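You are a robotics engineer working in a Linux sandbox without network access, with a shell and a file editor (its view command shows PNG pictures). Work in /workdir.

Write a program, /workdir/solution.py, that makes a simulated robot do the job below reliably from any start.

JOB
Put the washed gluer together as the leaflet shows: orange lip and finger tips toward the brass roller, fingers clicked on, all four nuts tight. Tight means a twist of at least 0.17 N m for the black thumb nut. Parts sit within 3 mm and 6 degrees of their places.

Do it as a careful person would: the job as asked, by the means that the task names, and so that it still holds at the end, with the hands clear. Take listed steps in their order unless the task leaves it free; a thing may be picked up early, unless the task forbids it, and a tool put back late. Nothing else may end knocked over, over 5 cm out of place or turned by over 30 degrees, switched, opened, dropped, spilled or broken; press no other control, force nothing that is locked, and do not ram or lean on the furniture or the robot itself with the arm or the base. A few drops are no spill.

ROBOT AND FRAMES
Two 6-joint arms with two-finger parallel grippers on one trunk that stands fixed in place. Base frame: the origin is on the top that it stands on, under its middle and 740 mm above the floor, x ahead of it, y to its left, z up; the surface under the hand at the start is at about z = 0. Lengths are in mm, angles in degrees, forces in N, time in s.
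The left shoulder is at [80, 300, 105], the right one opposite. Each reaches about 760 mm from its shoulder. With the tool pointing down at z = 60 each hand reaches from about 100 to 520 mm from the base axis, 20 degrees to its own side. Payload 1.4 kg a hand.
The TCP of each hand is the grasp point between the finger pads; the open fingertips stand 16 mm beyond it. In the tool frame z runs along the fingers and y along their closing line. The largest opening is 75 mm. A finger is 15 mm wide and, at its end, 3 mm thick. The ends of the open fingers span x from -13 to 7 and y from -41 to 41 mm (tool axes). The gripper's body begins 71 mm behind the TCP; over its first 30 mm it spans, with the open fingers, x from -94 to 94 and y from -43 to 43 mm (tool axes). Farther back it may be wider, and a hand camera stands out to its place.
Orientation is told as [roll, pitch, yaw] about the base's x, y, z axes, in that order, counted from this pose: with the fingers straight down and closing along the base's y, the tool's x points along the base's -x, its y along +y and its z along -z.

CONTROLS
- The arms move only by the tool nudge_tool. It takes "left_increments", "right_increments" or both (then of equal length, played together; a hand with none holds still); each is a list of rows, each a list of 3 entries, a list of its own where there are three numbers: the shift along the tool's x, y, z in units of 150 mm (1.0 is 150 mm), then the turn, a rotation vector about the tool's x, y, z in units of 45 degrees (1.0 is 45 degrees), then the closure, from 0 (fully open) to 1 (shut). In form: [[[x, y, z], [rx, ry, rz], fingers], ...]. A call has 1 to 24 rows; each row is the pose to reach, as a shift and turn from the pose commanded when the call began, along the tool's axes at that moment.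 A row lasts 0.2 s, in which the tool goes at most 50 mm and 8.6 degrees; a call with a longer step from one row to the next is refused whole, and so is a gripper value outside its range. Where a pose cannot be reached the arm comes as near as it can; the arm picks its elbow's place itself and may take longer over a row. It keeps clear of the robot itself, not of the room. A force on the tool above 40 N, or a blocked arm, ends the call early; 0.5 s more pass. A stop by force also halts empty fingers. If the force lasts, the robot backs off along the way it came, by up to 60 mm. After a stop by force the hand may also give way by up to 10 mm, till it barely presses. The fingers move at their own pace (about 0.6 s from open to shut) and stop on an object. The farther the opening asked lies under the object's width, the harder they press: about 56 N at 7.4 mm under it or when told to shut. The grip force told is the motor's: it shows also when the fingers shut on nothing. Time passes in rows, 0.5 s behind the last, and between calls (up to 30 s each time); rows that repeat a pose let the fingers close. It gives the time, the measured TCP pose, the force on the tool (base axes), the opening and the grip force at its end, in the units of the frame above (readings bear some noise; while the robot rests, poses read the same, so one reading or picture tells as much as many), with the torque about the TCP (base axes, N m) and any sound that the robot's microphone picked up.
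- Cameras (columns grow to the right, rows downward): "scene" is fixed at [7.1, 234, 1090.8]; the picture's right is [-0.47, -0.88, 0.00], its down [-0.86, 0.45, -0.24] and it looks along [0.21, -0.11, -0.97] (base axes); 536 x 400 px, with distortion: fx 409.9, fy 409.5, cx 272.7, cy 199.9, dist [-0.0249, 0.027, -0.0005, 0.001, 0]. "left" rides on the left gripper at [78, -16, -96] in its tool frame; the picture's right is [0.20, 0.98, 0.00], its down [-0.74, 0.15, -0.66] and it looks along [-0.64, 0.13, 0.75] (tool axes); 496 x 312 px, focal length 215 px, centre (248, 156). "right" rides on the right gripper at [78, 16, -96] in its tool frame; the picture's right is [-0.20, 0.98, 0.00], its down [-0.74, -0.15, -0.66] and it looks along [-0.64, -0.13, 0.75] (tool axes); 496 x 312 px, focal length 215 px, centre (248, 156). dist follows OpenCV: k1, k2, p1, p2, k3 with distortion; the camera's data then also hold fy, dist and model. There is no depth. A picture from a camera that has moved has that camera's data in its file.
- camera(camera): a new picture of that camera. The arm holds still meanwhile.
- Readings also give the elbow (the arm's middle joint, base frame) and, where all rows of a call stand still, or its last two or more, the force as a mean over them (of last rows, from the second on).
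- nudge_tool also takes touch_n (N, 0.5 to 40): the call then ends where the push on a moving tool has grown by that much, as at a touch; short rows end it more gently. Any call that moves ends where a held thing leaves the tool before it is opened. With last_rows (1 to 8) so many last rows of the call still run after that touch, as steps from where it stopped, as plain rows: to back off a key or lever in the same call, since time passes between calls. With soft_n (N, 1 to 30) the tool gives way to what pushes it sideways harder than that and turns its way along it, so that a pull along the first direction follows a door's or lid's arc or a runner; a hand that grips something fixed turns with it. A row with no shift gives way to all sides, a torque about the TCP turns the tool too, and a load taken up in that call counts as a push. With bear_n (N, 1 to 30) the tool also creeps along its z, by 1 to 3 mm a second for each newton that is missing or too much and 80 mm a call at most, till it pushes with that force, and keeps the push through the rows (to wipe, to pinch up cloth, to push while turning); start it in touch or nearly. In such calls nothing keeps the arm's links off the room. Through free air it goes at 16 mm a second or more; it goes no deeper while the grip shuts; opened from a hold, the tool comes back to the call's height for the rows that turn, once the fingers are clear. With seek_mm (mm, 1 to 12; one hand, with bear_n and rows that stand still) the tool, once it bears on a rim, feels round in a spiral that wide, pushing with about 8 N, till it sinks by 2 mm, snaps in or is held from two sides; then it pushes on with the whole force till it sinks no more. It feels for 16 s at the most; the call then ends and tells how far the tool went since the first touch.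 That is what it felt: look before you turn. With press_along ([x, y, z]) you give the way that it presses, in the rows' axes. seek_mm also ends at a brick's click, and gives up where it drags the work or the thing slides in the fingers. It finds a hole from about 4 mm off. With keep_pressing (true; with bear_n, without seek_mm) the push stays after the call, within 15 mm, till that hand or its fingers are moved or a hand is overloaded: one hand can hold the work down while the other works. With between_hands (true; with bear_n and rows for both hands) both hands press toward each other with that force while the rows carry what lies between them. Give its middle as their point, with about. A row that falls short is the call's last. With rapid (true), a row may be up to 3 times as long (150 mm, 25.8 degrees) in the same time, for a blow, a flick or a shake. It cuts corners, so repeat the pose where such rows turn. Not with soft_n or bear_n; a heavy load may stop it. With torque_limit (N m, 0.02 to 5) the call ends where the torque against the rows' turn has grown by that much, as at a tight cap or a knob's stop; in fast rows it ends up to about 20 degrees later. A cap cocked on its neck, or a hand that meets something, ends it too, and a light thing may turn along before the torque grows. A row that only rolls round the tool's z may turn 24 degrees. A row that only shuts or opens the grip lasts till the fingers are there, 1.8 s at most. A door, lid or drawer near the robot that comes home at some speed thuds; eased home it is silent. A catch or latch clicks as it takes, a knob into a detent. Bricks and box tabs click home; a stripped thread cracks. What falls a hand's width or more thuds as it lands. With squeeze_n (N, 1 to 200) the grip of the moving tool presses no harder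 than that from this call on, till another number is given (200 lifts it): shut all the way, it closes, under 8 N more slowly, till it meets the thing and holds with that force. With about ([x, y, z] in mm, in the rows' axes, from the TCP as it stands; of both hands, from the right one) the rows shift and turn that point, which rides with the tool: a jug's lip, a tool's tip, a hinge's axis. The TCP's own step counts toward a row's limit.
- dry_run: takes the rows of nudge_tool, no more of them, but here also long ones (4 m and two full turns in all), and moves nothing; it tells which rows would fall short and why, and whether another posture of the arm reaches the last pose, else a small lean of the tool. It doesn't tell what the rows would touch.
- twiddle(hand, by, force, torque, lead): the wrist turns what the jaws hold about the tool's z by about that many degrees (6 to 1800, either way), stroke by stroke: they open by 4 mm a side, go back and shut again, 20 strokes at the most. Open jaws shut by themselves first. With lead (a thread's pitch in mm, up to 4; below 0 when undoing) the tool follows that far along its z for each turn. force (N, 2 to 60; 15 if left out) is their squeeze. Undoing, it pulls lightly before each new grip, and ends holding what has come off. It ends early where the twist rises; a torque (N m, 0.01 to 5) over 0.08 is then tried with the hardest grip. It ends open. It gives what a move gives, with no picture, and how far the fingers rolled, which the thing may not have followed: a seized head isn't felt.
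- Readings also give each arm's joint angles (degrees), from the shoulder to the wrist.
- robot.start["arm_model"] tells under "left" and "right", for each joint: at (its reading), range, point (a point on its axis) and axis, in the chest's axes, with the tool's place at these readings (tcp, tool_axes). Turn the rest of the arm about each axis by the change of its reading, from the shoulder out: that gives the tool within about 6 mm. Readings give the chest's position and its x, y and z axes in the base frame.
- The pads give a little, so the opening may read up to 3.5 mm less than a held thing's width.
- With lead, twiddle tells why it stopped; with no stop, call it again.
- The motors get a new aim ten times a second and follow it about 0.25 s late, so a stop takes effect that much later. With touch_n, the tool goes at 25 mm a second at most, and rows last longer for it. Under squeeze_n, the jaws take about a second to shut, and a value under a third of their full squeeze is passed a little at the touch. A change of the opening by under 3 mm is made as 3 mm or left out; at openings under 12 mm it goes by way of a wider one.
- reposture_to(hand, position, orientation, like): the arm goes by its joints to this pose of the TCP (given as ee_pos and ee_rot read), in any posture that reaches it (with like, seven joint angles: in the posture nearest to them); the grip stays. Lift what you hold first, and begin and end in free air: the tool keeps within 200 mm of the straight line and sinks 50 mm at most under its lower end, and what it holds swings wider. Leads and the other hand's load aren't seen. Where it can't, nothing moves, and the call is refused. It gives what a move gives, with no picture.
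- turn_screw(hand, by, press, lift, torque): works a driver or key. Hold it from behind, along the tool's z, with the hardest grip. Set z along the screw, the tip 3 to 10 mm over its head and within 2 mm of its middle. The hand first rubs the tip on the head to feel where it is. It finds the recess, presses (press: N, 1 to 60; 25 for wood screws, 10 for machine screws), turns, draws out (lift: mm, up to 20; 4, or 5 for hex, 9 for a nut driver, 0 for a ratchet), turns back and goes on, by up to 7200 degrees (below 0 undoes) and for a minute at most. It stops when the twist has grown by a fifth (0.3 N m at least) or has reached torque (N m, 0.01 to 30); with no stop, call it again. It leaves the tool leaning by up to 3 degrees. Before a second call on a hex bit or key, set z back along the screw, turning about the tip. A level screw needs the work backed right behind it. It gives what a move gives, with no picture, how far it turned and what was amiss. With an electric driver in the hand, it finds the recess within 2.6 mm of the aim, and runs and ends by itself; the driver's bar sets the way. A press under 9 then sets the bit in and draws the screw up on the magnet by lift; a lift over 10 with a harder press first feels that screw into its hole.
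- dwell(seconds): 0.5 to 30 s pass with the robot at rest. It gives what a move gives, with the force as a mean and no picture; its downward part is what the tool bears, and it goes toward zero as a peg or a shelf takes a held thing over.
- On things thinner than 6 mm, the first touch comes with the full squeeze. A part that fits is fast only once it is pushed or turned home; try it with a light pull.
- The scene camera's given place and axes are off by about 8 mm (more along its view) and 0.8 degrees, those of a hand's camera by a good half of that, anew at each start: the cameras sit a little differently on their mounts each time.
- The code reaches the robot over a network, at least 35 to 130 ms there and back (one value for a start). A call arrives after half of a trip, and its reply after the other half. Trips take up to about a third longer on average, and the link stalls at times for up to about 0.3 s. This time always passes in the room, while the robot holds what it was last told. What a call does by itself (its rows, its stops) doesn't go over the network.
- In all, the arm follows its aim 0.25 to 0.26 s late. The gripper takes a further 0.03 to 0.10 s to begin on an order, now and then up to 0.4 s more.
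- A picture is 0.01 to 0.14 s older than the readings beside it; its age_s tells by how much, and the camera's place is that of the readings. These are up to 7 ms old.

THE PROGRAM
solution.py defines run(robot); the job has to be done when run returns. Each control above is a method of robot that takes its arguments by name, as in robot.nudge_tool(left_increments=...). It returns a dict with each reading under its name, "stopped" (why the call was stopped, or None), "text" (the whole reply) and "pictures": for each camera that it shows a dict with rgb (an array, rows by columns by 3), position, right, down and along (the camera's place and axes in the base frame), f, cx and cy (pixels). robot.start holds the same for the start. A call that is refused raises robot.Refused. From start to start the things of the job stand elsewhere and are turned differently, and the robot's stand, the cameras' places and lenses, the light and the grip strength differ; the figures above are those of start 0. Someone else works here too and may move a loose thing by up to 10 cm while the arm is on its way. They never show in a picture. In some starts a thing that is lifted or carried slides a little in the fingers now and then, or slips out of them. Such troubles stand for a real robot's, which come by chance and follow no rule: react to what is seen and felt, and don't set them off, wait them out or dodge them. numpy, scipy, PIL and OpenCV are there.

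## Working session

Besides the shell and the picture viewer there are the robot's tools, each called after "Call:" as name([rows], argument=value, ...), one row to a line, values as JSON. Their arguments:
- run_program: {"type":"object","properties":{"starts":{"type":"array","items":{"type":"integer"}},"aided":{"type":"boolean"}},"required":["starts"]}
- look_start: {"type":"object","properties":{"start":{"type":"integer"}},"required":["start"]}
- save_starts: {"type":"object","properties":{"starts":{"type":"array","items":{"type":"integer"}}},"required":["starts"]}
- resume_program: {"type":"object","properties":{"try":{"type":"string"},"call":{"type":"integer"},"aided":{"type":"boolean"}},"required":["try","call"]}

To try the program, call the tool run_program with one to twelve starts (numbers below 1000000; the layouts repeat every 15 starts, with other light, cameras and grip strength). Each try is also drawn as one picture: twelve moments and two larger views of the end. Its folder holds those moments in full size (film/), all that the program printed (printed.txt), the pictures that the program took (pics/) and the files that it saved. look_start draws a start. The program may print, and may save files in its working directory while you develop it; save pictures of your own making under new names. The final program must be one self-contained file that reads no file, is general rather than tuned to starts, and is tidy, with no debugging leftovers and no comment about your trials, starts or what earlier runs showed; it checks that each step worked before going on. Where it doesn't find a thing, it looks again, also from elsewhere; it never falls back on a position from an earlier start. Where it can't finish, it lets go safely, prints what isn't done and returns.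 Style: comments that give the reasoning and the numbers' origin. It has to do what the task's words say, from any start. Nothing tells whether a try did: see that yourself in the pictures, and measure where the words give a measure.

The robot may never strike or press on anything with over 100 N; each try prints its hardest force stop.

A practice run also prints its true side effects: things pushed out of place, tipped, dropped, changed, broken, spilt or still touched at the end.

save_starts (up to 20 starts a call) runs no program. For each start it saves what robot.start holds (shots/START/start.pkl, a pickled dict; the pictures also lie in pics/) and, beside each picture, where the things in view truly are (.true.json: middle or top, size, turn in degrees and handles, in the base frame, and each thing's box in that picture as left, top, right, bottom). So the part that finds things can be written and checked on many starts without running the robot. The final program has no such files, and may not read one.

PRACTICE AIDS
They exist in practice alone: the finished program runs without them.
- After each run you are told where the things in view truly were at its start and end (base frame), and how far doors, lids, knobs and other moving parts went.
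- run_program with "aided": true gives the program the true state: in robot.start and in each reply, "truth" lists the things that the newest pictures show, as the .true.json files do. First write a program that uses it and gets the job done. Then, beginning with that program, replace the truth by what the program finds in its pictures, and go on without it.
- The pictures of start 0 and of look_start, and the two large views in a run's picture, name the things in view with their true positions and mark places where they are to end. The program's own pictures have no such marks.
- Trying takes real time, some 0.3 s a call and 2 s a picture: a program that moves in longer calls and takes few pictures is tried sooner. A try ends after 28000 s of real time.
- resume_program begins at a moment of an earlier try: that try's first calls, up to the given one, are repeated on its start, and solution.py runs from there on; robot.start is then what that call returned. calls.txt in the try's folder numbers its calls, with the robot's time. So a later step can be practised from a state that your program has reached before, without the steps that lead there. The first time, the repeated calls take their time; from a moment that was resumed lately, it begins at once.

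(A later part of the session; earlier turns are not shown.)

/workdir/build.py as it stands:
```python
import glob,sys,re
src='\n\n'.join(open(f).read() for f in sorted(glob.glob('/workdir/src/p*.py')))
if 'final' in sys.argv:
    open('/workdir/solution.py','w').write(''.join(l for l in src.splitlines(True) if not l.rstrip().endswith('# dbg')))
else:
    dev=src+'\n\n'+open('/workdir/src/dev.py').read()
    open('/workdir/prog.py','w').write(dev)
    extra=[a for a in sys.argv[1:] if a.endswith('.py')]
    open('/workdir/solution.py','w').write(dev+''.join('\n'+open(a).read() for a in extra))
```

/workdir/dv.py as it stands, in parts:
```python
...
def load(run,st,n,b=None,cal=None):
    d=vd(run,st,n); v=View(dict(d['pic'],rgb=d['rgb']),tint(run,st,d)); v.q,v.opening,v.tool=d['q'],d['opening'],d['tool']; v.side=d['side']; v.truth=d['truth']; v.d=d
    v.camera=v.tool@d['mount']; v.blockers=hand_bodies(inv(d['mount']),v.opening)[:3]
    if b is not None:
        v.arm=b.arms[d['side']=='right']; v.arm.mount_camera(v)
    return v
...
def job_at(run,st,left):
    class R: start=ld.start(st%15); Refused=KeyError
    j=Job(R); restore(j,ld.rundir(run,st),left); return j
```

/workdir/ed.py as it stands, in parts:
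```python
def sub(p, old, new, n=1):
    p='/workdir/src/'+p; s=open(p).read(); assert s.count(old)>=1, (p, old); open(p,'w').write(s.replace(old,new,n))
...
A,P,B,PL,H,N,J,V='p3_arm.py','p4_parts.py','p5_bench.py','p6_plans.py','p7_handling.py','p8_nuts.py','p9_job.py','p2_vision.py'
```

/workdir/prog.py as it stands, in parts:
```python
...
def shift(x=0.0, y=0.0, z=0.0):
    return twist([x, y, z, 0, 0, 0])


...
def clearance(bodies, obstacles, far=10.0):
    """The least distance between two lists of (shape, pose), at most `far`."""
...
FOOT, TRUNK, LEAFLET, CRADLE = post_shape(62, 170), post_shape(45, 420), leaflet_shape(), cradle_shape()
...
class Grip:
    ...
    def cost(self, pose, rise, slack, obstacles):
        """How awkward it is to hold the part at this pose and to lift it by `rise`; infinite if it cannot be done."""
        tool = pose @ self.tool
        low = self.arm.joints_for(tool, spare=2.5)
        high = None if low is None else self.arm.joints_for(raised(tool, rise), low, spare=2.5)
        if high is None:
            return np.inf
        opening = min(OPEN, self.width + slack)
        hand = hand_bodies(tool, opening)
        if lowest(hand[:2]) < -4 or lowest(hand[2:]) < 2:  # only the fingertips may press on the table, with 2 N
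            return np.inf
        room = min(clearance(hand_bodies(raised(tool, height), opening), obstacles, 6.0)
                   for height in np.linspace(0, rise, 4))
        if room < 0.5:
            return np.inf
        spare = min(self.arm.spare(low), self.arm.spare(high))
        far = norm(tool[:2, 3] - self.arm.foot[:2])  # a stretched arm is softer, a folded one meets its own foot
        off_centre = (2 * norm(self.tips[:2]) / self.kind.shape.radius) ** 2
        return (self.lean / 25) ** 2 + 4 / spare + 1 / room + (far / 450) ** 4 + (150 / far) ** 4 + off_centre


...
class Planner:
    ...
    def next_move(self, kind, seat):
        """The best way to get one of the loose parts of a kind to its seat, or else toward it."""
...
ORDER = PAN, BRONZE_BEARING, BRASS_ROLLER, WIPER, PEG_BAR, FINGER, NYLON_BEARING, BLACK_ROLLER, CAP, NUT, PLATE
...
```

```bash
cd /workdir && cat src/p1_shapes.py src/p2_vision.py; cat ed.py; cat t78.py
```

```text
# ---------------------------------------------------------------------------------------------
# Shapes
# ---------------------------------------------------------------------------------------------

class Shape:
    """A union of convex solids, with sample points on its edges and faces."""

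    def __init__(self, step):
        self.step = step  # spacing of the edge samples
        self.solids = []  # (planes, centre, radius)
        self.corners_by_solid = []
        self.rods = []  # cylinders, whose side edges depend on the viewpoint
        self.edges = []  # rows of point, tangent, flag for edges that count even on a flat face
        self.faces = []  # rows of point, normal

    def line(self, a, b, always=True):
        a, b = np.array(a, float), np.array(b, float)
        length = norm(b - a)
        if length > 1.5:
            n = max(1, round(length / self.step))
            for share in (np.arange(n) + 0.5) / n:
                self.edges.append(np.r_[a + share * (b - a), (b - a) / length, always])

    def ring(self, centre, radius, axis=2):
        u, v = np.eye(3)[(axis + 1) % 3], np.eye(3)[(axis + 2) % 3]
        for t in np.linspace(0, 2 * np.pi, max(12, int(2 * np.pi * radius / self.step)), endpoint=False):
            c, s = np.cos(t), np.sin(t)
            self.edges.append(np.r_[centre + radius * (c * u + s * v), c * v - s * u, 1])

    def solid(self, corners, edges=True):
        corners = np.array(corners, float)
        self.corners_by_solid.append(corners)
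        hull = ConvexHull(corners)
        planes = hull.equations
        centre = corners.mean(0)
        distinct = np.unique(planes.round(4), axis=0, return_index=True)[1]
        self.solids.append((planes[distinct], centre, norm(corners - centre, axis=1).max()))
        spread = np.random.default_rng(0)
        for i, triangle in enumerate(hull.simplices):
            a, b, c = corners[triangle]
            count = int(norm(np.cross(b - a, c - a)) / (4 * self.step ** 2) + spread.random())
            for weights in spread.dirichlet([1.5] * 3, count):
                self.faces.append(np.r_[weights @ corners[triangle], planes[i, :3]])
            for j in hull.neighbors[i]:
                if edges and j > i and planes[i, :3] @ planes[j, :3] < 0.95:
                    self.line(*corners[np.intersect1d(triangle, hull.simplices[j])], always=False)

    def box(self, xs, ys, zs, edges=True):
        self.solid([(x, y, z) for x in xs for y in ys for z in zs], edges)

    def prism(self, outline_xz, ys):
        self.solid([(x, y, z) for x, z in outline_xz for y in ys])

    def rod(self, start, end, radius, rings=(True, True)):
        start, end = np.array(start, float), np.array(end, float)
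        axis = int(np.argmax(abs(end - start)))
        t = np.arange(16) * np.pi / 8
        rim = radius * np.roll(np.c_[0 * t, np.cos(t), np.sin(t)], axis, axis=1)
        self.solid(np.vstack([start + rim, end + rim]), edges=False)
        self.rods.append((start, end, radius))
        for centre, drawn in zip((start, end), rings):
            if drawn:
                self.ring(centre, radius, axis)

    def done(self, keep=None):
        """Drops the seams between the solids, and the edge points that `keep` rejects."""
        edges, faces = np.array(self.edges).reshape(-1, 7), np.array(self.faces)
        self.corners = np.vstack(self.corners_by_solid)
        self.centre = (self.corners.min(0) + self.corners.max(0)) / 2
        self.half = self.corners.max(0) - self.centre
        self.radius = norm(self.corners - self.centre, axis=1).max()
        self.faces = faces[self.distance(faces[:, :3] + 0.1 * faces[:, 3:]) > 0]
        self.skin = np.vstack([edges[:, :3], self.faces[:, :3]])
        # Around a seam, half of a small circle lies inside the material.
        u = np.cross(edges[:, 3:6], [0.31, 0.57, 0.76])
        u /= norm(u, axis=1, keepdims=True)
        v = np.cross(edges[:, 3:6], u)
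        inside = sum(self.distance(edges[:, :3] + 0.2 * (u * np.cos(t) + v * np.sin(t))) < 0
                     for t in (np.arange(24) + 0.37) * np.pi / 12)
        real = ((abs(inside - 12) > 1) | (edges[:, 6] > 0)) & (inside < 23)
        self.all_edges, self.keep = edges[real], keep
        self.edges = edges[real & (keep(*edges[:, :3].T) if keep else True), :6]
        return self

    def turned(self, T):
        """The same shape, described in other axes."""
        s = Shape(self.step)
        for corners in self.corners_by_solid:
            s.solid(moved(T, corners), edges=False)
        s.rods = [(moved(T, start), moved(T, end), radius) for start, end, radius in self.rods]
        s.edges = np.c_[moved(T, self.all_edges[:, :3]), self.all_edges[:, 3:6] @ T[:3, :3].T, self.all_edges[:, 6]]
        return s.done(self.keep)

    def grounded(self, T):
        """The pose T, raised or lowered till the shape's lowest corner is on the table."""
        return raised(T, -moved(T, self.corners)[:, 2].min())

    def distance(self, points, far=10.0):
        """A lower bound of the points' distance from the shape, negative inside, at most `far`."""
        result = np.full(len(points), far)
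        close = np.flatnonzero((abs(points - self.centre) < self.half + far).all(1))
        for planes, centre, radius in self.solids if len(close) else ():
            near = close[((points[close] - centre) ** 2).sum(1) < (radius + far) ** 2]
            if len(near):
                result[near] = np.minimum(result[near], (points[near] @ planes[:, :3].T + planes[:, 3]).max(1))
        return result

    def hides(self, eye, points, grow=-0.08):
        """Which points the shape, thickened by `grow`, hides from the eye."""
        rays = points - eye
        units = rays / norm(rays, axis=1, keepdims=True)
        hidden = np.zeros(len(points), bool)
        for planes, centre, radius in self.solids:
            to_centre = centre - eye
            near = to_centre @ to_centre - (units @ to_centre) ** 2 < (radius + 2 * abs(grow)) ** 2
            near &= ~hidden
            if near.any():
                rate = rays[near] @ planes[:, :3].T + 1e-12
                t = -(planes[:, :3] @ eye + planes[:, 3] - grow) / rate
                hidden[near] = np.where(rate < 0, t, 0).max(1) < np.where(rate > 0, t, 1).min(1).clip(max=1)
        return hidden

    def outline(self, eye):
        """The edge samples (point, tangent) that can be seen from the eye."""
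        rows = [self.edges]
        for start, end, radius in self.rods:
            length = norm(end - start)
            axis = (end - start) / length
            out = eye - start - (eye - start) @ axis * axis
            if norm(out) > 1.05 * radius:
                n = max(1, int(length / self.step))
                line = start + np.outer((np.arange(n) + 0.5) / n, end - start)
                c, out = radius / norm(out), out / norm(out)
                for side in (1, -1):
                    offset = radius * (c * out + side * np.sqrt(1 - c * c) * np.cross(axis, out))
                    rows.append(np.c_[line + offset, np.tile(axis, (n, 1))])
        rows = np.vstack(rows)
        return rows[~self.hides(eye, rows[:, :3])]


# The measures below were taken from close pictures of the kit. Every part has its origin at the
# middle of its underside (the rollers on their axis), and the frame's axes once it is in place:
# y along the rollers, x from the wiper bar toward the peg bar.
BASE_TOP, SILL, NOTCH_FLOOR, PILLAR_TOP, POST_TOP, STUD_TOP = 14.1, 25.8, 43.8, 62.9, 89.8, 109.9
CHEEK_Y, STUD_X, NOTCH_X, PILLAR_X, PILLAR_Y, PEG_PITCH = 90.0, 28.0, 50.0, -66.0, 72.0, 43.5
SIGNS = (1, -1)


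def frame_shape():
    s = Shape(3.0)
    s.box((-99, 74), (-113.8, 113.8), (0, BASE_TOP))
    for a in SIGNS:
        ys = (a * 85, a * 94.9)
        s.box((-67.9, 67.9), ys, (BASE_TOP, SILL))
        s.box((-29.8, 29.8), (a * 74.8, a * 78.6), (BASE_TOP, 17.7))  # ribs round the pan
        s.rod((PILLAR_X, a * PILLAR_Y, BASE_TOP), (PILLAR_X, a * PILLAR_Y, PILLAR_TOP), 7)
        s.rod((PILLAR_X, a * PILLAR_Y, PILLAR_TOP), (PILLAR_X, a * PILLAR_Y, 70), 2.8, (True, False))
        for b in SIGNS:
            s.box((b * 38.6, b * 42.4), (a * 40, a * 70), (BASE_TOP, 17.7))
            s.box((b * 37.9, b * 67.9), ys, (SILL, NOTCH_FLOOR))
            for outline in ([(15.1, SILL), (37.9, SILL), (37.9, POST_TOP), (17.5, POST_TOP), (15.1, 85.8)],
                            [(37.9, NOTCH_FLOOR), (44.6, NOTCH_FLOOR), (44.6, 54.4), (42.7, 57.7), (37.9, 57.7)],
                            [(67.9, NOTCH_FLOOR), (55.4, NOTCH_FLOOR), (55.4, 54.4), (57.3, 57.7), (67.9, 57.7)]):
                s.prism([(b * x, z) for x, z in outline], ys)
            s.rod((b * STUD_X, a * CHEEK_Y, POST_TOP), (b * STUD_X, a * CHEEK_Y, STUD_TOP), 2.85)
    return s.done(lambda x, y, z: z > 1)  # the foot's edge drowns in its shadow


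def bearing_shape(floor, height):
    s = Shape(1.5)
    s.box((-14.7, 14.7), (-9.5, 9.5), (0, floor))
    for a in SIGNS:
        s.prism([(a * 5.4, floor), (a * 14.7, floor), (a * 14.7, height), (a * 7.5, height),
                 (a * 5.4, height - 3.2)], (-9.5, 9.5))
        for b in SIGNS:
            s.box((a * 14.7, a * 19), (b * 5.4, b * 9.5), (0, height))
    return s.done()


def finger_shape():
    s = Shape(1.2)
    s.box((-8.9, 8.9), (-6.9, 6.9), (0, 13.7))
    s.prism([(-8.9, 0.5), (-8.9, 6.4), (-34, 3.2), (-34, 1.5)], (-3, 3))
    for z in (0, 13.7):
        s.ring((0, 0, z), 3.15)
    return s.done(lambda x, y, z: (x > -9) | (z > 2.5))


def bar_shape(with_lip):
    s = Shape(2.0)
    s.box((-7.7, 7.7), (-84.2, 84.2), (0, 16))
    for a in SIGNS:
        s.box((-4.9, 4.9), (a * 84.2, a * 98), (3, 13))
    if with_lip:
        s.prism([(7.7, 4.2), (7.7, 8.2), (29.4, 5.4), (29.4, 4.2)], (-63.7, 63.7))
    else:
        for y in (-PEG_PITCH, 0, PEG_PITCH):
            s.rod((0, y, 16), (0, y, 22), 2.35)
    # The steel's sides mirror what lies round them, so only the upper edges show.
    return s.done(lambda x, y, z: (z > 12.9) | ((x > 8) & (z > 5)))


def cap_shape():
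    s = Shape(1.5)
    s.box((-39, 39), (-8.9, 8.9), (0, 9.5))
    for a in SIGNS:
        s.ring((a * STUD_X, 0, 9.5), 3.45)
    return s.done()


def nut_shape():
    s = Shape(1.2)
    s.rod((0, 0, 0), (0, 0, 12.8), 12.2)
    for z in (0, 12.8):
        s.ring((0, 0, z), 3.0)
    return s.done()


def plate_shape():
    s = Shape(2.0)
    s.box((-27.7, 27.7), (-81.8, 81.8), (0, 3.6))
    for a in SIGNS:
        s.box((-27.7, 27.7), (a * 61.3, a * 64.3), (3.6, 14))
        s.ring((0, a * PILLAR_Y, 3.6), 3.35)
    return s.done(lambda x, y, z: z > 3.5)


def strip_shape():
    """The cream strip that serves the feed plate as a rest."""
    s = Shape(2.0)
    s.box((-14, 14), (-55, 55), (0, 10))
    return s.done(lambda x, y, z: z > 1)


def pan_shape():
    s = Shape(2.5)
    s.box((-38, 38), (-74, 74), (0, 2), edges=False)
    for a in SIGNS:
        s.box((a * 36, a * 38), (-74, 74), (0, 24), edges=False)
        s.box((-38, 38), (a * 72, a * 74), (0, 24), edges=False)
        for inset in (-0.1, 2.1):  # the rim's two edges, short of the round corners
            s.line((a * (38 - inset), -67, 24.1), (a * (38 - inset), 67, 24.1))
            s.line((-31, a * (74 - inset), 24.1), (31, a * (74 - inset), 24.1))
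    return s.done()


def roller_shape(radius, shoulder):
    s = Shape(2.0)
    s.rod((0, -65.8, 0), (0, 65.8, 0), radius)
    for a in SIGNS:
        s.rod((0, a * 65.8, 0), (0, a * 80, 0), shoulder)
        s.rod((0, a * 80, 0), (0, a * 100, 0), 5)
    return s.done()


def cradle_shape():
    """The two forks in which a roller lies at the start, in the roller's axes."""
    s = Shape(3.0)
    for a in SIGNS:
        s.box((-16, 16), (a * 69, a * 80), (-25, 5))
    return s.done()


def leaflet_shape():
    """The leaflet's board, which leans back by 30 degrees from the middle of its foot."""
    s = Shape(12.0)
    s.prism([(0, 0), (190, 0), (165, 286)], (-214, 214))
    return s.done()


def jaw_shape():
    """One gripper finger in the tool's axes, with y counted from its pad."""
    s = Shape(1.5)
    sections = [[(x0, y0, z), (7, y0, z), (7, y1, z), (x0, y1, z)] for z, x0, y0, y1 in (
        (16, -3.8, 0, 2.5), (6, -13.6, 0.1, 4.6), (-8, -26.7, 0.85, 6.9), (-25, -42, 1.9, 13.6),
        (-45, -60, 3.1, 22.2), (-62, -85, 4, 29))]
    for lower, upper in zip(sections, sections[1:]):
        s.solid(lower + upper, edges=False)
        for a, b in zip(lower, upper):
            s.line(a, b)
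    for a, b in zip(sections[0], np.roll(sections[0], 1, axis=0)):
        s.line(a, b)
    return s.done(lambda x, y, z: z > -45)


def palm_shape():
    """The racks and rails behind the fingers."""
    s = Shape(4.0)
    s.box((-94, 8), (-60, 60), (-100, -61))
    return s.done()


def wrist_shape():
    """The camera on its stalk and the wrist's motors, generously."""
    s = Shape(6.0)
    s.box((8, 95), (-32, 32), (-120, -78))
    s.box((-85, 8), (-40, 40), (-230, -100))
    return s.done()


def post_shape(radius, height):
    s = Shape(6.0)
    s.rod((0, 0, 0), (0, 0, height), radius)
    return s.done()


FRAME, JAW, PALM, WRIST = frame_shape(), jaw_shape(), palm_shape(), wrist_shape()


def jaw_poses(opening):
    return [shift(y=opening / 2), shift(y=-opening / 2) @ np.diag([1.0, -1, 1, 1])]


def hand_bodies(tool, opening):
    return [(JAW, tool @ jaw) for jaw in jaw_poses(opening)] + [(PALM, tool), (WRIST, tool)]


def clearance(bodies, obstacles, far=10.0):
    """The least distance between two lists of (shape, pose), at most `far`."""
    least = far
    for a, pose_a in bodies:
        back = inv(pose_a)
        for b, pose_b in obstacles:
            b_in_a = back @ pose_b
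            # Most pairs are settled by their bounding boxes.
            if (abs(moved(b_in_a, b.centre) - a.centre) < a.half + abs(b_in_a[:3, :3]) @ b.half + far).all():
                least = min(least, a.distance(moved(b_in_a, b.skin), far).min(),
                            b.distance(moved(inv(b_in_a), a.skin), far).min())
    return least


def lowest(bodies):
    return min(moved(pose, shape.corners)[:, 2].min() for shape, pose in bodies)
# ---------------------------------------------------------------------------------------------
# Fitting shapes to pictures
# ---------------------------------------------------------------------------------------------

NEAR = 120.0  # about the distance from a hand camera to its fingertips
GREY = 0.16, 0.1  # by how much a grey thing is redder and bluer than the table
NEUTRAL = 30  # the vote of an edge sample that cannot be seen; one on a clear edge gives 8 times that, a byte's worth


def sigmas(position, angle):
    """Uncertainties of a pose, from mm and degrees (one number, or one for each axis)."""
    return np.r_[np.broadcast_to(position, 3), np.radians(np.broadcast_to(angle, 3))]


def grid(reach, step, axes=np.eye(3)[:2]):
    """Offsets within a disc or ball along the given axes."""
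    line = np.arange(-(reach // step), reach // step + 1) * step
    points = np.stack(np.meshgrid(*[line] * len(axes)), -1).reshape(-1, len(axes))
    return points[norm(points, axis=1) <= reach] @ axes


def direction_bins(normals):
    return np.round(np.arctan2(normals[:, 1], normals[:, 0]) / np.pi * 8).astype(int) % 8


class Fit:
    """A fitted pose, the share of the edge samples that lie on an edge, and their number."""

    def __init__(self, pose, share=0.0, count=0, information=None):
        self.pose, self.share, self.count, self.information = pose, share, count, information


class View:
    """A picture with its camera's pose. Poses given to its methods are in the same axes as that.

    table: the table's colour in the same camera's first picture
    """

    def __init__(self, picture, table=None):
        self.rgb = picture["rgb"]
        self.focal = picture["f"]
        self.centre = np.array([picture["cx"], picture["cy"]]) - 0.5  # pixel middles are whole numbers here
        self.size = np.array(self.rgb.shape[1::-1])
        self.camera = shift(*picture["position"])
        axes = np.c_[picture["right"], picture["down"], picture["along"]]
        self.camera[:3, :3] = Rotation.from_matrix(axes).as_matrix()
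        # The gamma lifts the shadows, where much of the dark blue frame lies.
        self.image = cv2.GaussianBlur(255 * (self.rgb / np.float32(255)) ** np.float32(0.7), (0, 0), 0.5)
        self.blockers = []  # (shape, pose in the camera's axes) of what rides with the camera
        self.oriented = None
        # Light and colour cast vary, so colours are told as log ratios to the table's green.
        logs = np.log(cv2.GaussianBlur(self.rgb.astype(np.float32), (0, 0), 0.8) + 3)
        colour = np.dstack([logs[..., 0] - logs[..., 1], logs[..., 2] - logs[..., 1], logs[..., 1]])
        if table is None:
            # A cast trades red for blue, so their sum tells the table (about -0.33) from grey (0) and brass (-0.9).
            green = abs(colour[..., 0] + colour[..., 1] + 0.33) < 0.15
        else:
            green = (abs(colour - table) < (0.08, 0.08, 1.0)).all(2)
        self.table = np.median(colour[green], axis=0) if green.any() else table
        self.colour = (colour - self.table).astype(np.float16)  # redder, bluer, brighter
        # Glare washes the cast out and deep shade distorts it, so there a faint tint is taken for none.
        glare = (self.rgb.max(2) > 250) & (self.rgb.min(2) > 200)
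        shade = (self.colour[..., 2] < -1.5) & (abs(self.colour[..., :2] - GREY) < 0.25).all(2)
        self.colour[glare | shade, :2] = GREY

    def pixels(self, points):
        """Where points in the camera's axes show."""
        return points[:, :2] / np.maximum(points[:, 2:], 1) * self.focal + self.centre

    def on_plane(self, uv, height=0.0):
        """The points at that height that show at these pixels (far away, if they look level or up)."""
        rays = np.c_[(uv - self.centre) / self.focal, np.ones(len(uv))] @ self.camera[:3, :3].T
        eye = self.camera[:3, 3]
        return eye + rays * (height - eye[2]) / np.minimum(rays[:, 2:], -1e-3)

    def unblocked(self, points, others=(), margin=3):
        """Which points (camera's axes) lie in the picture and are not behind the hand or `others`."""
        uv = self.pixels(points)
        free = (points[:, 2] > 20) & (uv > margin).all(1) & (uv < self.size - 1 - margin).all(1)
        to_camera = inv(self.camera)
        for shape, pose, grow in ([(s, p, 0.7) for s, p in self.blockers]
                                  + [(s, to_camera @ p, 0.3) for s, p in others]):
            if free.any():
                back = inv(pose)
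                free[free] = ~shape.hides(back[:3, 3], moved(back, points[free]), grow)
        return free

    def visible_edges(self, shape, pose, others=()):
        local = inv(self.camera) @ pose
        rows = shape.outline(inv(local)[:3, 3])
        return rows[self.unblocked(moved(local, rows[:, :3]), others)]

    def project_edges(self, rows, pose):
        """Edge samples in the camera's axes, their pixels, and the edges' normals in the picture."""
        local = inv(self.camera) @ pose
        points = moved(local, rows[:, :3])
        uv = self.pixels(points)
        along = self.pixels(points + 0.1 * rows[:, 3:] @ local[:3, :3].T) - uv
        return points, uv, np.c_[-along[:, 1], along[:, 0]] / (norm(along, axis=1, keepdims=True) + 1e-9)

    def nearest_edges(self, uv, normals, reach):
        """How far along each normal the likeliest edge lies (pixels), and its strength (0 to 1)."""
        t = np.arange(-reach - 1, reach + 1.01, 0.5)
        across = uv[:, None] + t[:, None] * normals[:, None]
        profile = 0
        for side in (-1, 0, 1):
            at = (across + side * normals[:, None, ::-1] * [-1, 1]).astype(np.float32)
            profile = profile + cv2.remap(self.image, at, None, cv2.INTER_CUBIC, borderMode=cv2.BORDER_REPLICATE) / 3
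        slope = norm(profile[:, 2:] - profile[:, :-2], axis=2)
        before, here, after, t = slope[:, :-2], slope[:, 1:-1], slope[:, 2:], t[2:-2]
        peak = (here > before) & (here >= after) & (here > 4)  # the grain gives slopes of up to 4
        merit = np.where(peak, np.minimum(here, 25) ** 0.7 * np.exp(-0.5 * (t / (0.6 * reach)) ** 2), 0)
        best = np.arange(len(uv)), merit.argmax(1)
        bend = np.minimum(before[best] - 2 * here[best] + after[best], -1e-6)
        offset = t[best[1]] + 0.25 * (before[best] - after[best]) / bend
        return np.where(peak[best], offset, 0), np.where(peak[best], np.minimum(here[best] / 15, 1), 0)

    def equations(self, rows, pose, anchor, reach):
        """Normal equations for a small move of the shape in the anchor's axes, and the share that fits."""
        points, uv, normals = self.project_edges(rows, pose)
        # Close to the camera, half a millimetre makes several pixels; there they count as if seen from farther off.
        depth = np.maximum(points[:, 2:], NEAR)
        offset, strength = self.nearest_edges(uv, normals * depth / points[:, 2:], reach)
        local = inv(self.camera) @ anchor
        rate = self.focal / depth * np.c_[normals, -(normals * points[:, :2]).sum(1) / points[:, 2]]
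        rate = rate @ local[:3, :3]
        J = np.c_[rate, np.cross(moved(inv(local), points), rate)]
        # An edge is found to 0.25 px, but neighbouring samples share their errors: each counts as 0.7 px.
        weight = 2 * strength / (1 + (offset / (0.3 * reach + 0.1)) ** 2) ** 2
        return J.T @ (J * weight[:, None]), J.T @ (weight * offset), np.mean((abs(offset) < 0.8) & (strength > 0))

    def fit(self, shape, pose, sigma, anchor=None, others=(), reaches=(3, 2, 1.5, 1.5), expected=None):
        """Moves the shape's edges onto the picture's, starting from `pose`.

        The shape is thought to lie at `expected`, give or take `sigma` in the anchor's axes.
        """
        expected = pose if expected is None else expected
        anchor = expected if anchor is None else anchor
        prior = np.diag(sigma ** -2.0)
        rows, seen_at = None, None
        for reach in reaches:
            if rows is None or gap(seen_at, pose)[0] > 1.5 or gap(seen_at, pose)[1] > 2:
                rows, seen_at = self.visible_edges(shape, pose, others), pose
            if len(rows) < 8:
                return Fit(pose, information=0 * prior)
            H, g, share = self.equations(rows, pose, anchor, reach)
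            strayed = untwist(inv(anchor) @ pose @ inv(expected) @ anchor)
            pose = anchor @ twist(np.linalg.solve(H + prior, g - prior @ strayed)) @ inv(anchor) @ pose
        return Fit(pose, share, len(rows), H)

    def silhouette(self, bodies, grow=0, solids=slice(None)):
        """A mask of the pixels that the bodies, or some of their solids, cover; widened by `grow` pixels."""
        mask = np.zeros(self.rgb.shape[:2], np.uint8)
        for shape, pose in bodies:
            local = inv(self.camera) @ pose
            for corners in shape.corners_by_solid[solids]:
                points = moved(local, corners)
                points = points[points[:, 2] > 5]
                if len(points) > 2:
                    outline = cv2.convexHull((16 * self.pixels(points)).round().astype(np.int32))
                    cv2.fillConvexPoly(mask, outline, 1, shift=4)
        return cv2.dilate(mask, np.ones((2 * grow + 1,) * 2)) > 0

    def hand_mask(self):
        return self.silhouette([(shape, self.camera @ pose) for shape, pose in self.blockers], 3)

    def edge_maps(self):
        """Edge strength for eight directions; capped, so that no single strong edge rules."""
        if self.oriented is None:
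            smooth = cv2.GaussianBlur(self.image, (0, 0), 0.6)
            gx, gy = (cv2.Sobel(smooth, cv2.CV_32F, *d) / 8 for d in ((1, 0), (0, 1)))
            slopes = [norm(gx * np.float32(np.cos(t)) + gy * np.float32(np.sin(t)), axis=2)
                      for t in np.arange(8) * np.pi / 8]
            maps = [cv2.GaussianBlur(np.clip(slopes[k] - slopes[k - 4], 0, 8), (0, 0), 0.8) for k in range(8)]
            self.oriented = np.round(NEUTRAL * np.array(maps)).astype(np.uint8)
            self.oriented[:, self.hand_mask()] = NEUTRAL
        return self.oriented

    def votes(self, shape, pose, offsets):
        """How well the edges agree, for each of these offsets of the pose."""
        local = inv(self.camera) @ pose
        rows = shape.outline(inv(local)[:3, 3])
        points, _, normals = self.project_edges(rows[::1 + len(rows) // 120], pose)
        points = points + (offsets @ self.camera[:3, :3])[:, None]
        u, v = self.pixels(points.reshape(-1, 3)).round().astype(int).T.reshape((2,) + points.shape[:-1])
        inside = (u >= 0) & (v >= 0) & (u < self.size[0]) & (v < self.size[1])
        return np.where(inside, self.edge_maps()[direction_bins(normals), v * inside, u * inside], NEUTRAL).mean(1)

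    def sweep(self, shape, poses, offsets, count):
        """Tries each pose at each offset, and gives those at which the edges agree best."""
        found = []
        for pose in poses:
            votes = self.votes(shape, pose, offsets)
            found.append((votes.max(), shift(*offsets[votes.argmax()]) @ pose))
        return [pose for _, pose in sorted(found, key=lambda item: -item[0])[:count]]

    def slide(self, shape, poses, reach, count):
        """Shifts each pose across the picture, by up to `reach` pixels, to where the most edges agree."""
        maps = np.pad(np.float32(self.edge_maps()), ((0, 0), (reach, reach), (reach, reach)), constant_values=NEUTRAL)
        found = []
        for pose in poses:
            rows = self.visible_edges(shape, pose)
            if len(rows) < 8:
                continue
            points, uv, normals = self.project_edges(rows[::1 + len(rows) // 400], pose)
            votes = sum(maps[k, y:y + 2 * reach + 1, x:x + 2 * reach + 1]
                        for (x, y), k in zip(uv.round().astype(int), direction_bins(normals))) / len(uv)
            y, x = np.unravel_index(votes.argmax(), votes.shape)
            step = np.array([x - reach, y - reach]) / np.mean(1 / points[:, 2]) / self.focal
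            found.append((votes[y, x], shift(*self.camera[:3, :2] @ step) @ pose))
        return [pose for _, pose in sorted(found, key=lambda item: -item[0])[:count]]
def sub(p, old, new, n=1):
    p='/workdir/src/'+p; s=open(p).read(); assert s.count(old)>=1, (p, old); open(p,'w').write(s.replace(old,new,n))
def between(p, a, b, new):
    p='/workdir/src/'+p; s=open(p).read(); i=s.index(a); j=s.index(b,i) if b else len(s); open(p,'w').write(s[:i]+new+s[j:])
A,P,B,PL,H,N,J,V='p3_arm.py','p4_parts.py','p5_bench.py','p6_plans.py','p7_handling.py','p8_nuts.py','p9_job.py','p2_vision.py'
from dv import *
job=job_at(41,66,1); b=job.bench; p=[p for p in b.parts if p.kind is PLATE][0]
for pose in (p.pose, shift(170,-161)@turn(yaw=-2), shift(260,-161)@turn(yaw=-2), shift(140,-150)@turn(yaw=10), shift(120,-20)@turn(yaw=10), shift(190,60)@turn(yaw=10), PLATE.shape.grounded(shift(190,-171)@turn(pitch=-13))):
    p.pose=pose; t=time.time()
    try: pl=job.planner.next_move(PLATE,PLATE.seats[0]); print(pose[:3,3],pl.grip.key,pl.purpose,untwist(pl.target)*U,round(time.time()-t,1))
    except Trouble as e: print(pose[:3,3],e)
for arm in b.arms:
    yaw=arm.sign*72; q=arm.joints_for(tool_pose(arm.foot + moved(turn(yaw=yaw), (205, 0, 80)), yaw - arm.sign * 90, -10)); print(q); q=arm.lifted(q,80); print(q,arm.pose_at(q)[:3,3],(arm.pose_at(q)@arm.mount)[:3,3], max(abs(moved(p,s.corners)[:,1]).max() for s,p in hand_bodies(arm.pose_at(q),75)))
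    yaw=arm.sign*50; q=arm.joints_for(tool_pose(arm.foot + moved(turn(yaw=yaw), (260, 0, 80)), yaw - arm.sign * 90, -10)); q=arm.lifted(q,80); print(q,arm.pose_at(q)[:3,3],(arm.pose_at(q)@arm.mount)[:3,3], max(abs(moved(p,s.corners)[:,1]).max() for s,p in hand_bodies(arm.pose_at(q),75)))
```

```bash
cd /workdir && export OMP_NUM_THREADS=1 OPENBLAS_NUM_THREADS=1; cat > t80.py <<'E'
from dv import *
import sys
steps=[(k,s) for k in ORDER for s in k.seats]
out={}
for st in (66,109,110,112,113,119):
    for left in range(19,0,-1):
        job=job_at(42,st,left); k,s=steps[19-left]
        try: pl=job.planner.next_move(k,s); out[st,left]=(k.name,pl.grip.key,pl.purpose,round(float(pl.cost),2))
        except Trouble as e: out[st,left]=(k.name,str(e))
pickle.dump(out,open(sys.argv[1],'wb'))
E
time python3 t80.py t80a.pkl
python3 - <<'E'
from ed import *
sub(PL,'''        return (self.lean / 25) ** 2 + 4 / spare + 1 / room + (far / 450) ** 4 + (150 / far) ** 4 + off_centre
''','''        posture = (self.lean / 25) ** 2 + 4 / spare + (far / 450) ** 4 + (150 / far) ** 4
        crowded = clearance(hand, [(FOOT, shift(*self.arm.foot))], 15.0) < 15  # the robot may refuse to come so near
        return posture + 1 / room + off_centre + crowded
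''')
E
python3 build.py; time python3 t80.py t80b.pkl; python3 - <<'E'
import pickle
a,b=[pickle.load(open(f't80{x}.pkl','rb')) for x in 'ab']
for k in a:
    if a[k]!=b[k]: print(k,a[k],b[k])
E
```

```text
Still running in the background as job /tmp/bash_jobs.1000/8b4aae6f2272 (pid 4882).
real	5m22.557s
user	5m22.140s
sys	0m0.356s
```

```bash
cat /tmp/bash_jobs.1000/8b4aae6f2272/stdout
```

```text
(66, 19) ('glue pan', ('left', (37, 19, 15), 270, 0), 'seat', 5.02) ('glue pan', ('left', (37, 19, 15), 270, 0), 'seat', 6.02)
(66, 1) ('feed plate', ('right', (0, -62.8, 4.5), 180, 0), 'rest', 6.96) ('feed plate', ('right', (0, -62.8, 4.5), 180, 0), 'rest', 7.96)
(109, 1) ('feed plate', ('right', (0, -62.8, 4.5), 180, 0), 'rest', 6.51) ('feed plate', ('right', (0, -62.8, 4.5), 0, 0), 'rest', 6.69)
(110, 19) ('glue pan', ('left', (37, 19, 15), 270, 0), 'seat', 4.85) ('glue pan', ('left', (37, 19, 15), 270, 0), 'seat', 5.85)
(110, 17) ('bronze bearing', ('left', (0, 0, 12), 0, 14), 'seat', 4.8) ('bronze bearing', ('left', (0, 0, 12), 0, 14), 'seat', 5.8)
(110, 9) ('nylon bearing', ('right', (0, 0, 12), 0, 7), 'seat', 2.43) ('nylon bearing', ('right', (0, 0, 12), 0, 7), 'seat', 3.43)
(110, 6) ('red cap', ('right', (25, 0, 1.5), 0, 14), 'seat', 5.96) ('red cap', ('right', (25, 0, 1.5), 0, 14), 'seat', 6.96)
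(113, 17) ('bronze bearing', ('left', (0, 0, 12), 0, -7), 'rest', 2.66) ('bronze bearing', ('left', (0, 0, 12), 0, -14), 'rest', 3.1)
(113, 6) ('red cap', ('right', (25, 0, 1.5), 0, -28), 'rest', 9.97) ('red cap', ('right', (25, 0, 1.5), 0, -35), 'rest', 11.57)
(119, 6) ('red cap', ('right', (25, 0, 1.5), 0, -28), 'rest', 9.83) ('red cap', ('right', (25, 0, 1.5), 0, -35), 'rest', 11.36)
```

```bash
cd /workdir && cp src_v10/p6_plans.py src/p6_plans.py && diff -r src src_v10 && python3 build.py && python3 build.py final && python3 lint.py; awk 'length>120' solution.py | wc -l; wc -l solution.py; grep -n "note(\|DEV\|dbg\|pickle\|open(\|truth\|checkpoint" solution.py; cp solution.py final_v10.py; grep -n -i "start\b.*[0-9]\|trial\|earlier run\|tried" solution.py | grep "#\|\"\"\"" | head
```

```text
undefined []
unused defs ['run', '__init__']
unused attrs set()
unused globals []
unbound footprint ['CORNER', 'SIZE']
0
2389 solution.py
2222:        # The thread may take a turn to start, and the height is seen to within 2 mm.
```

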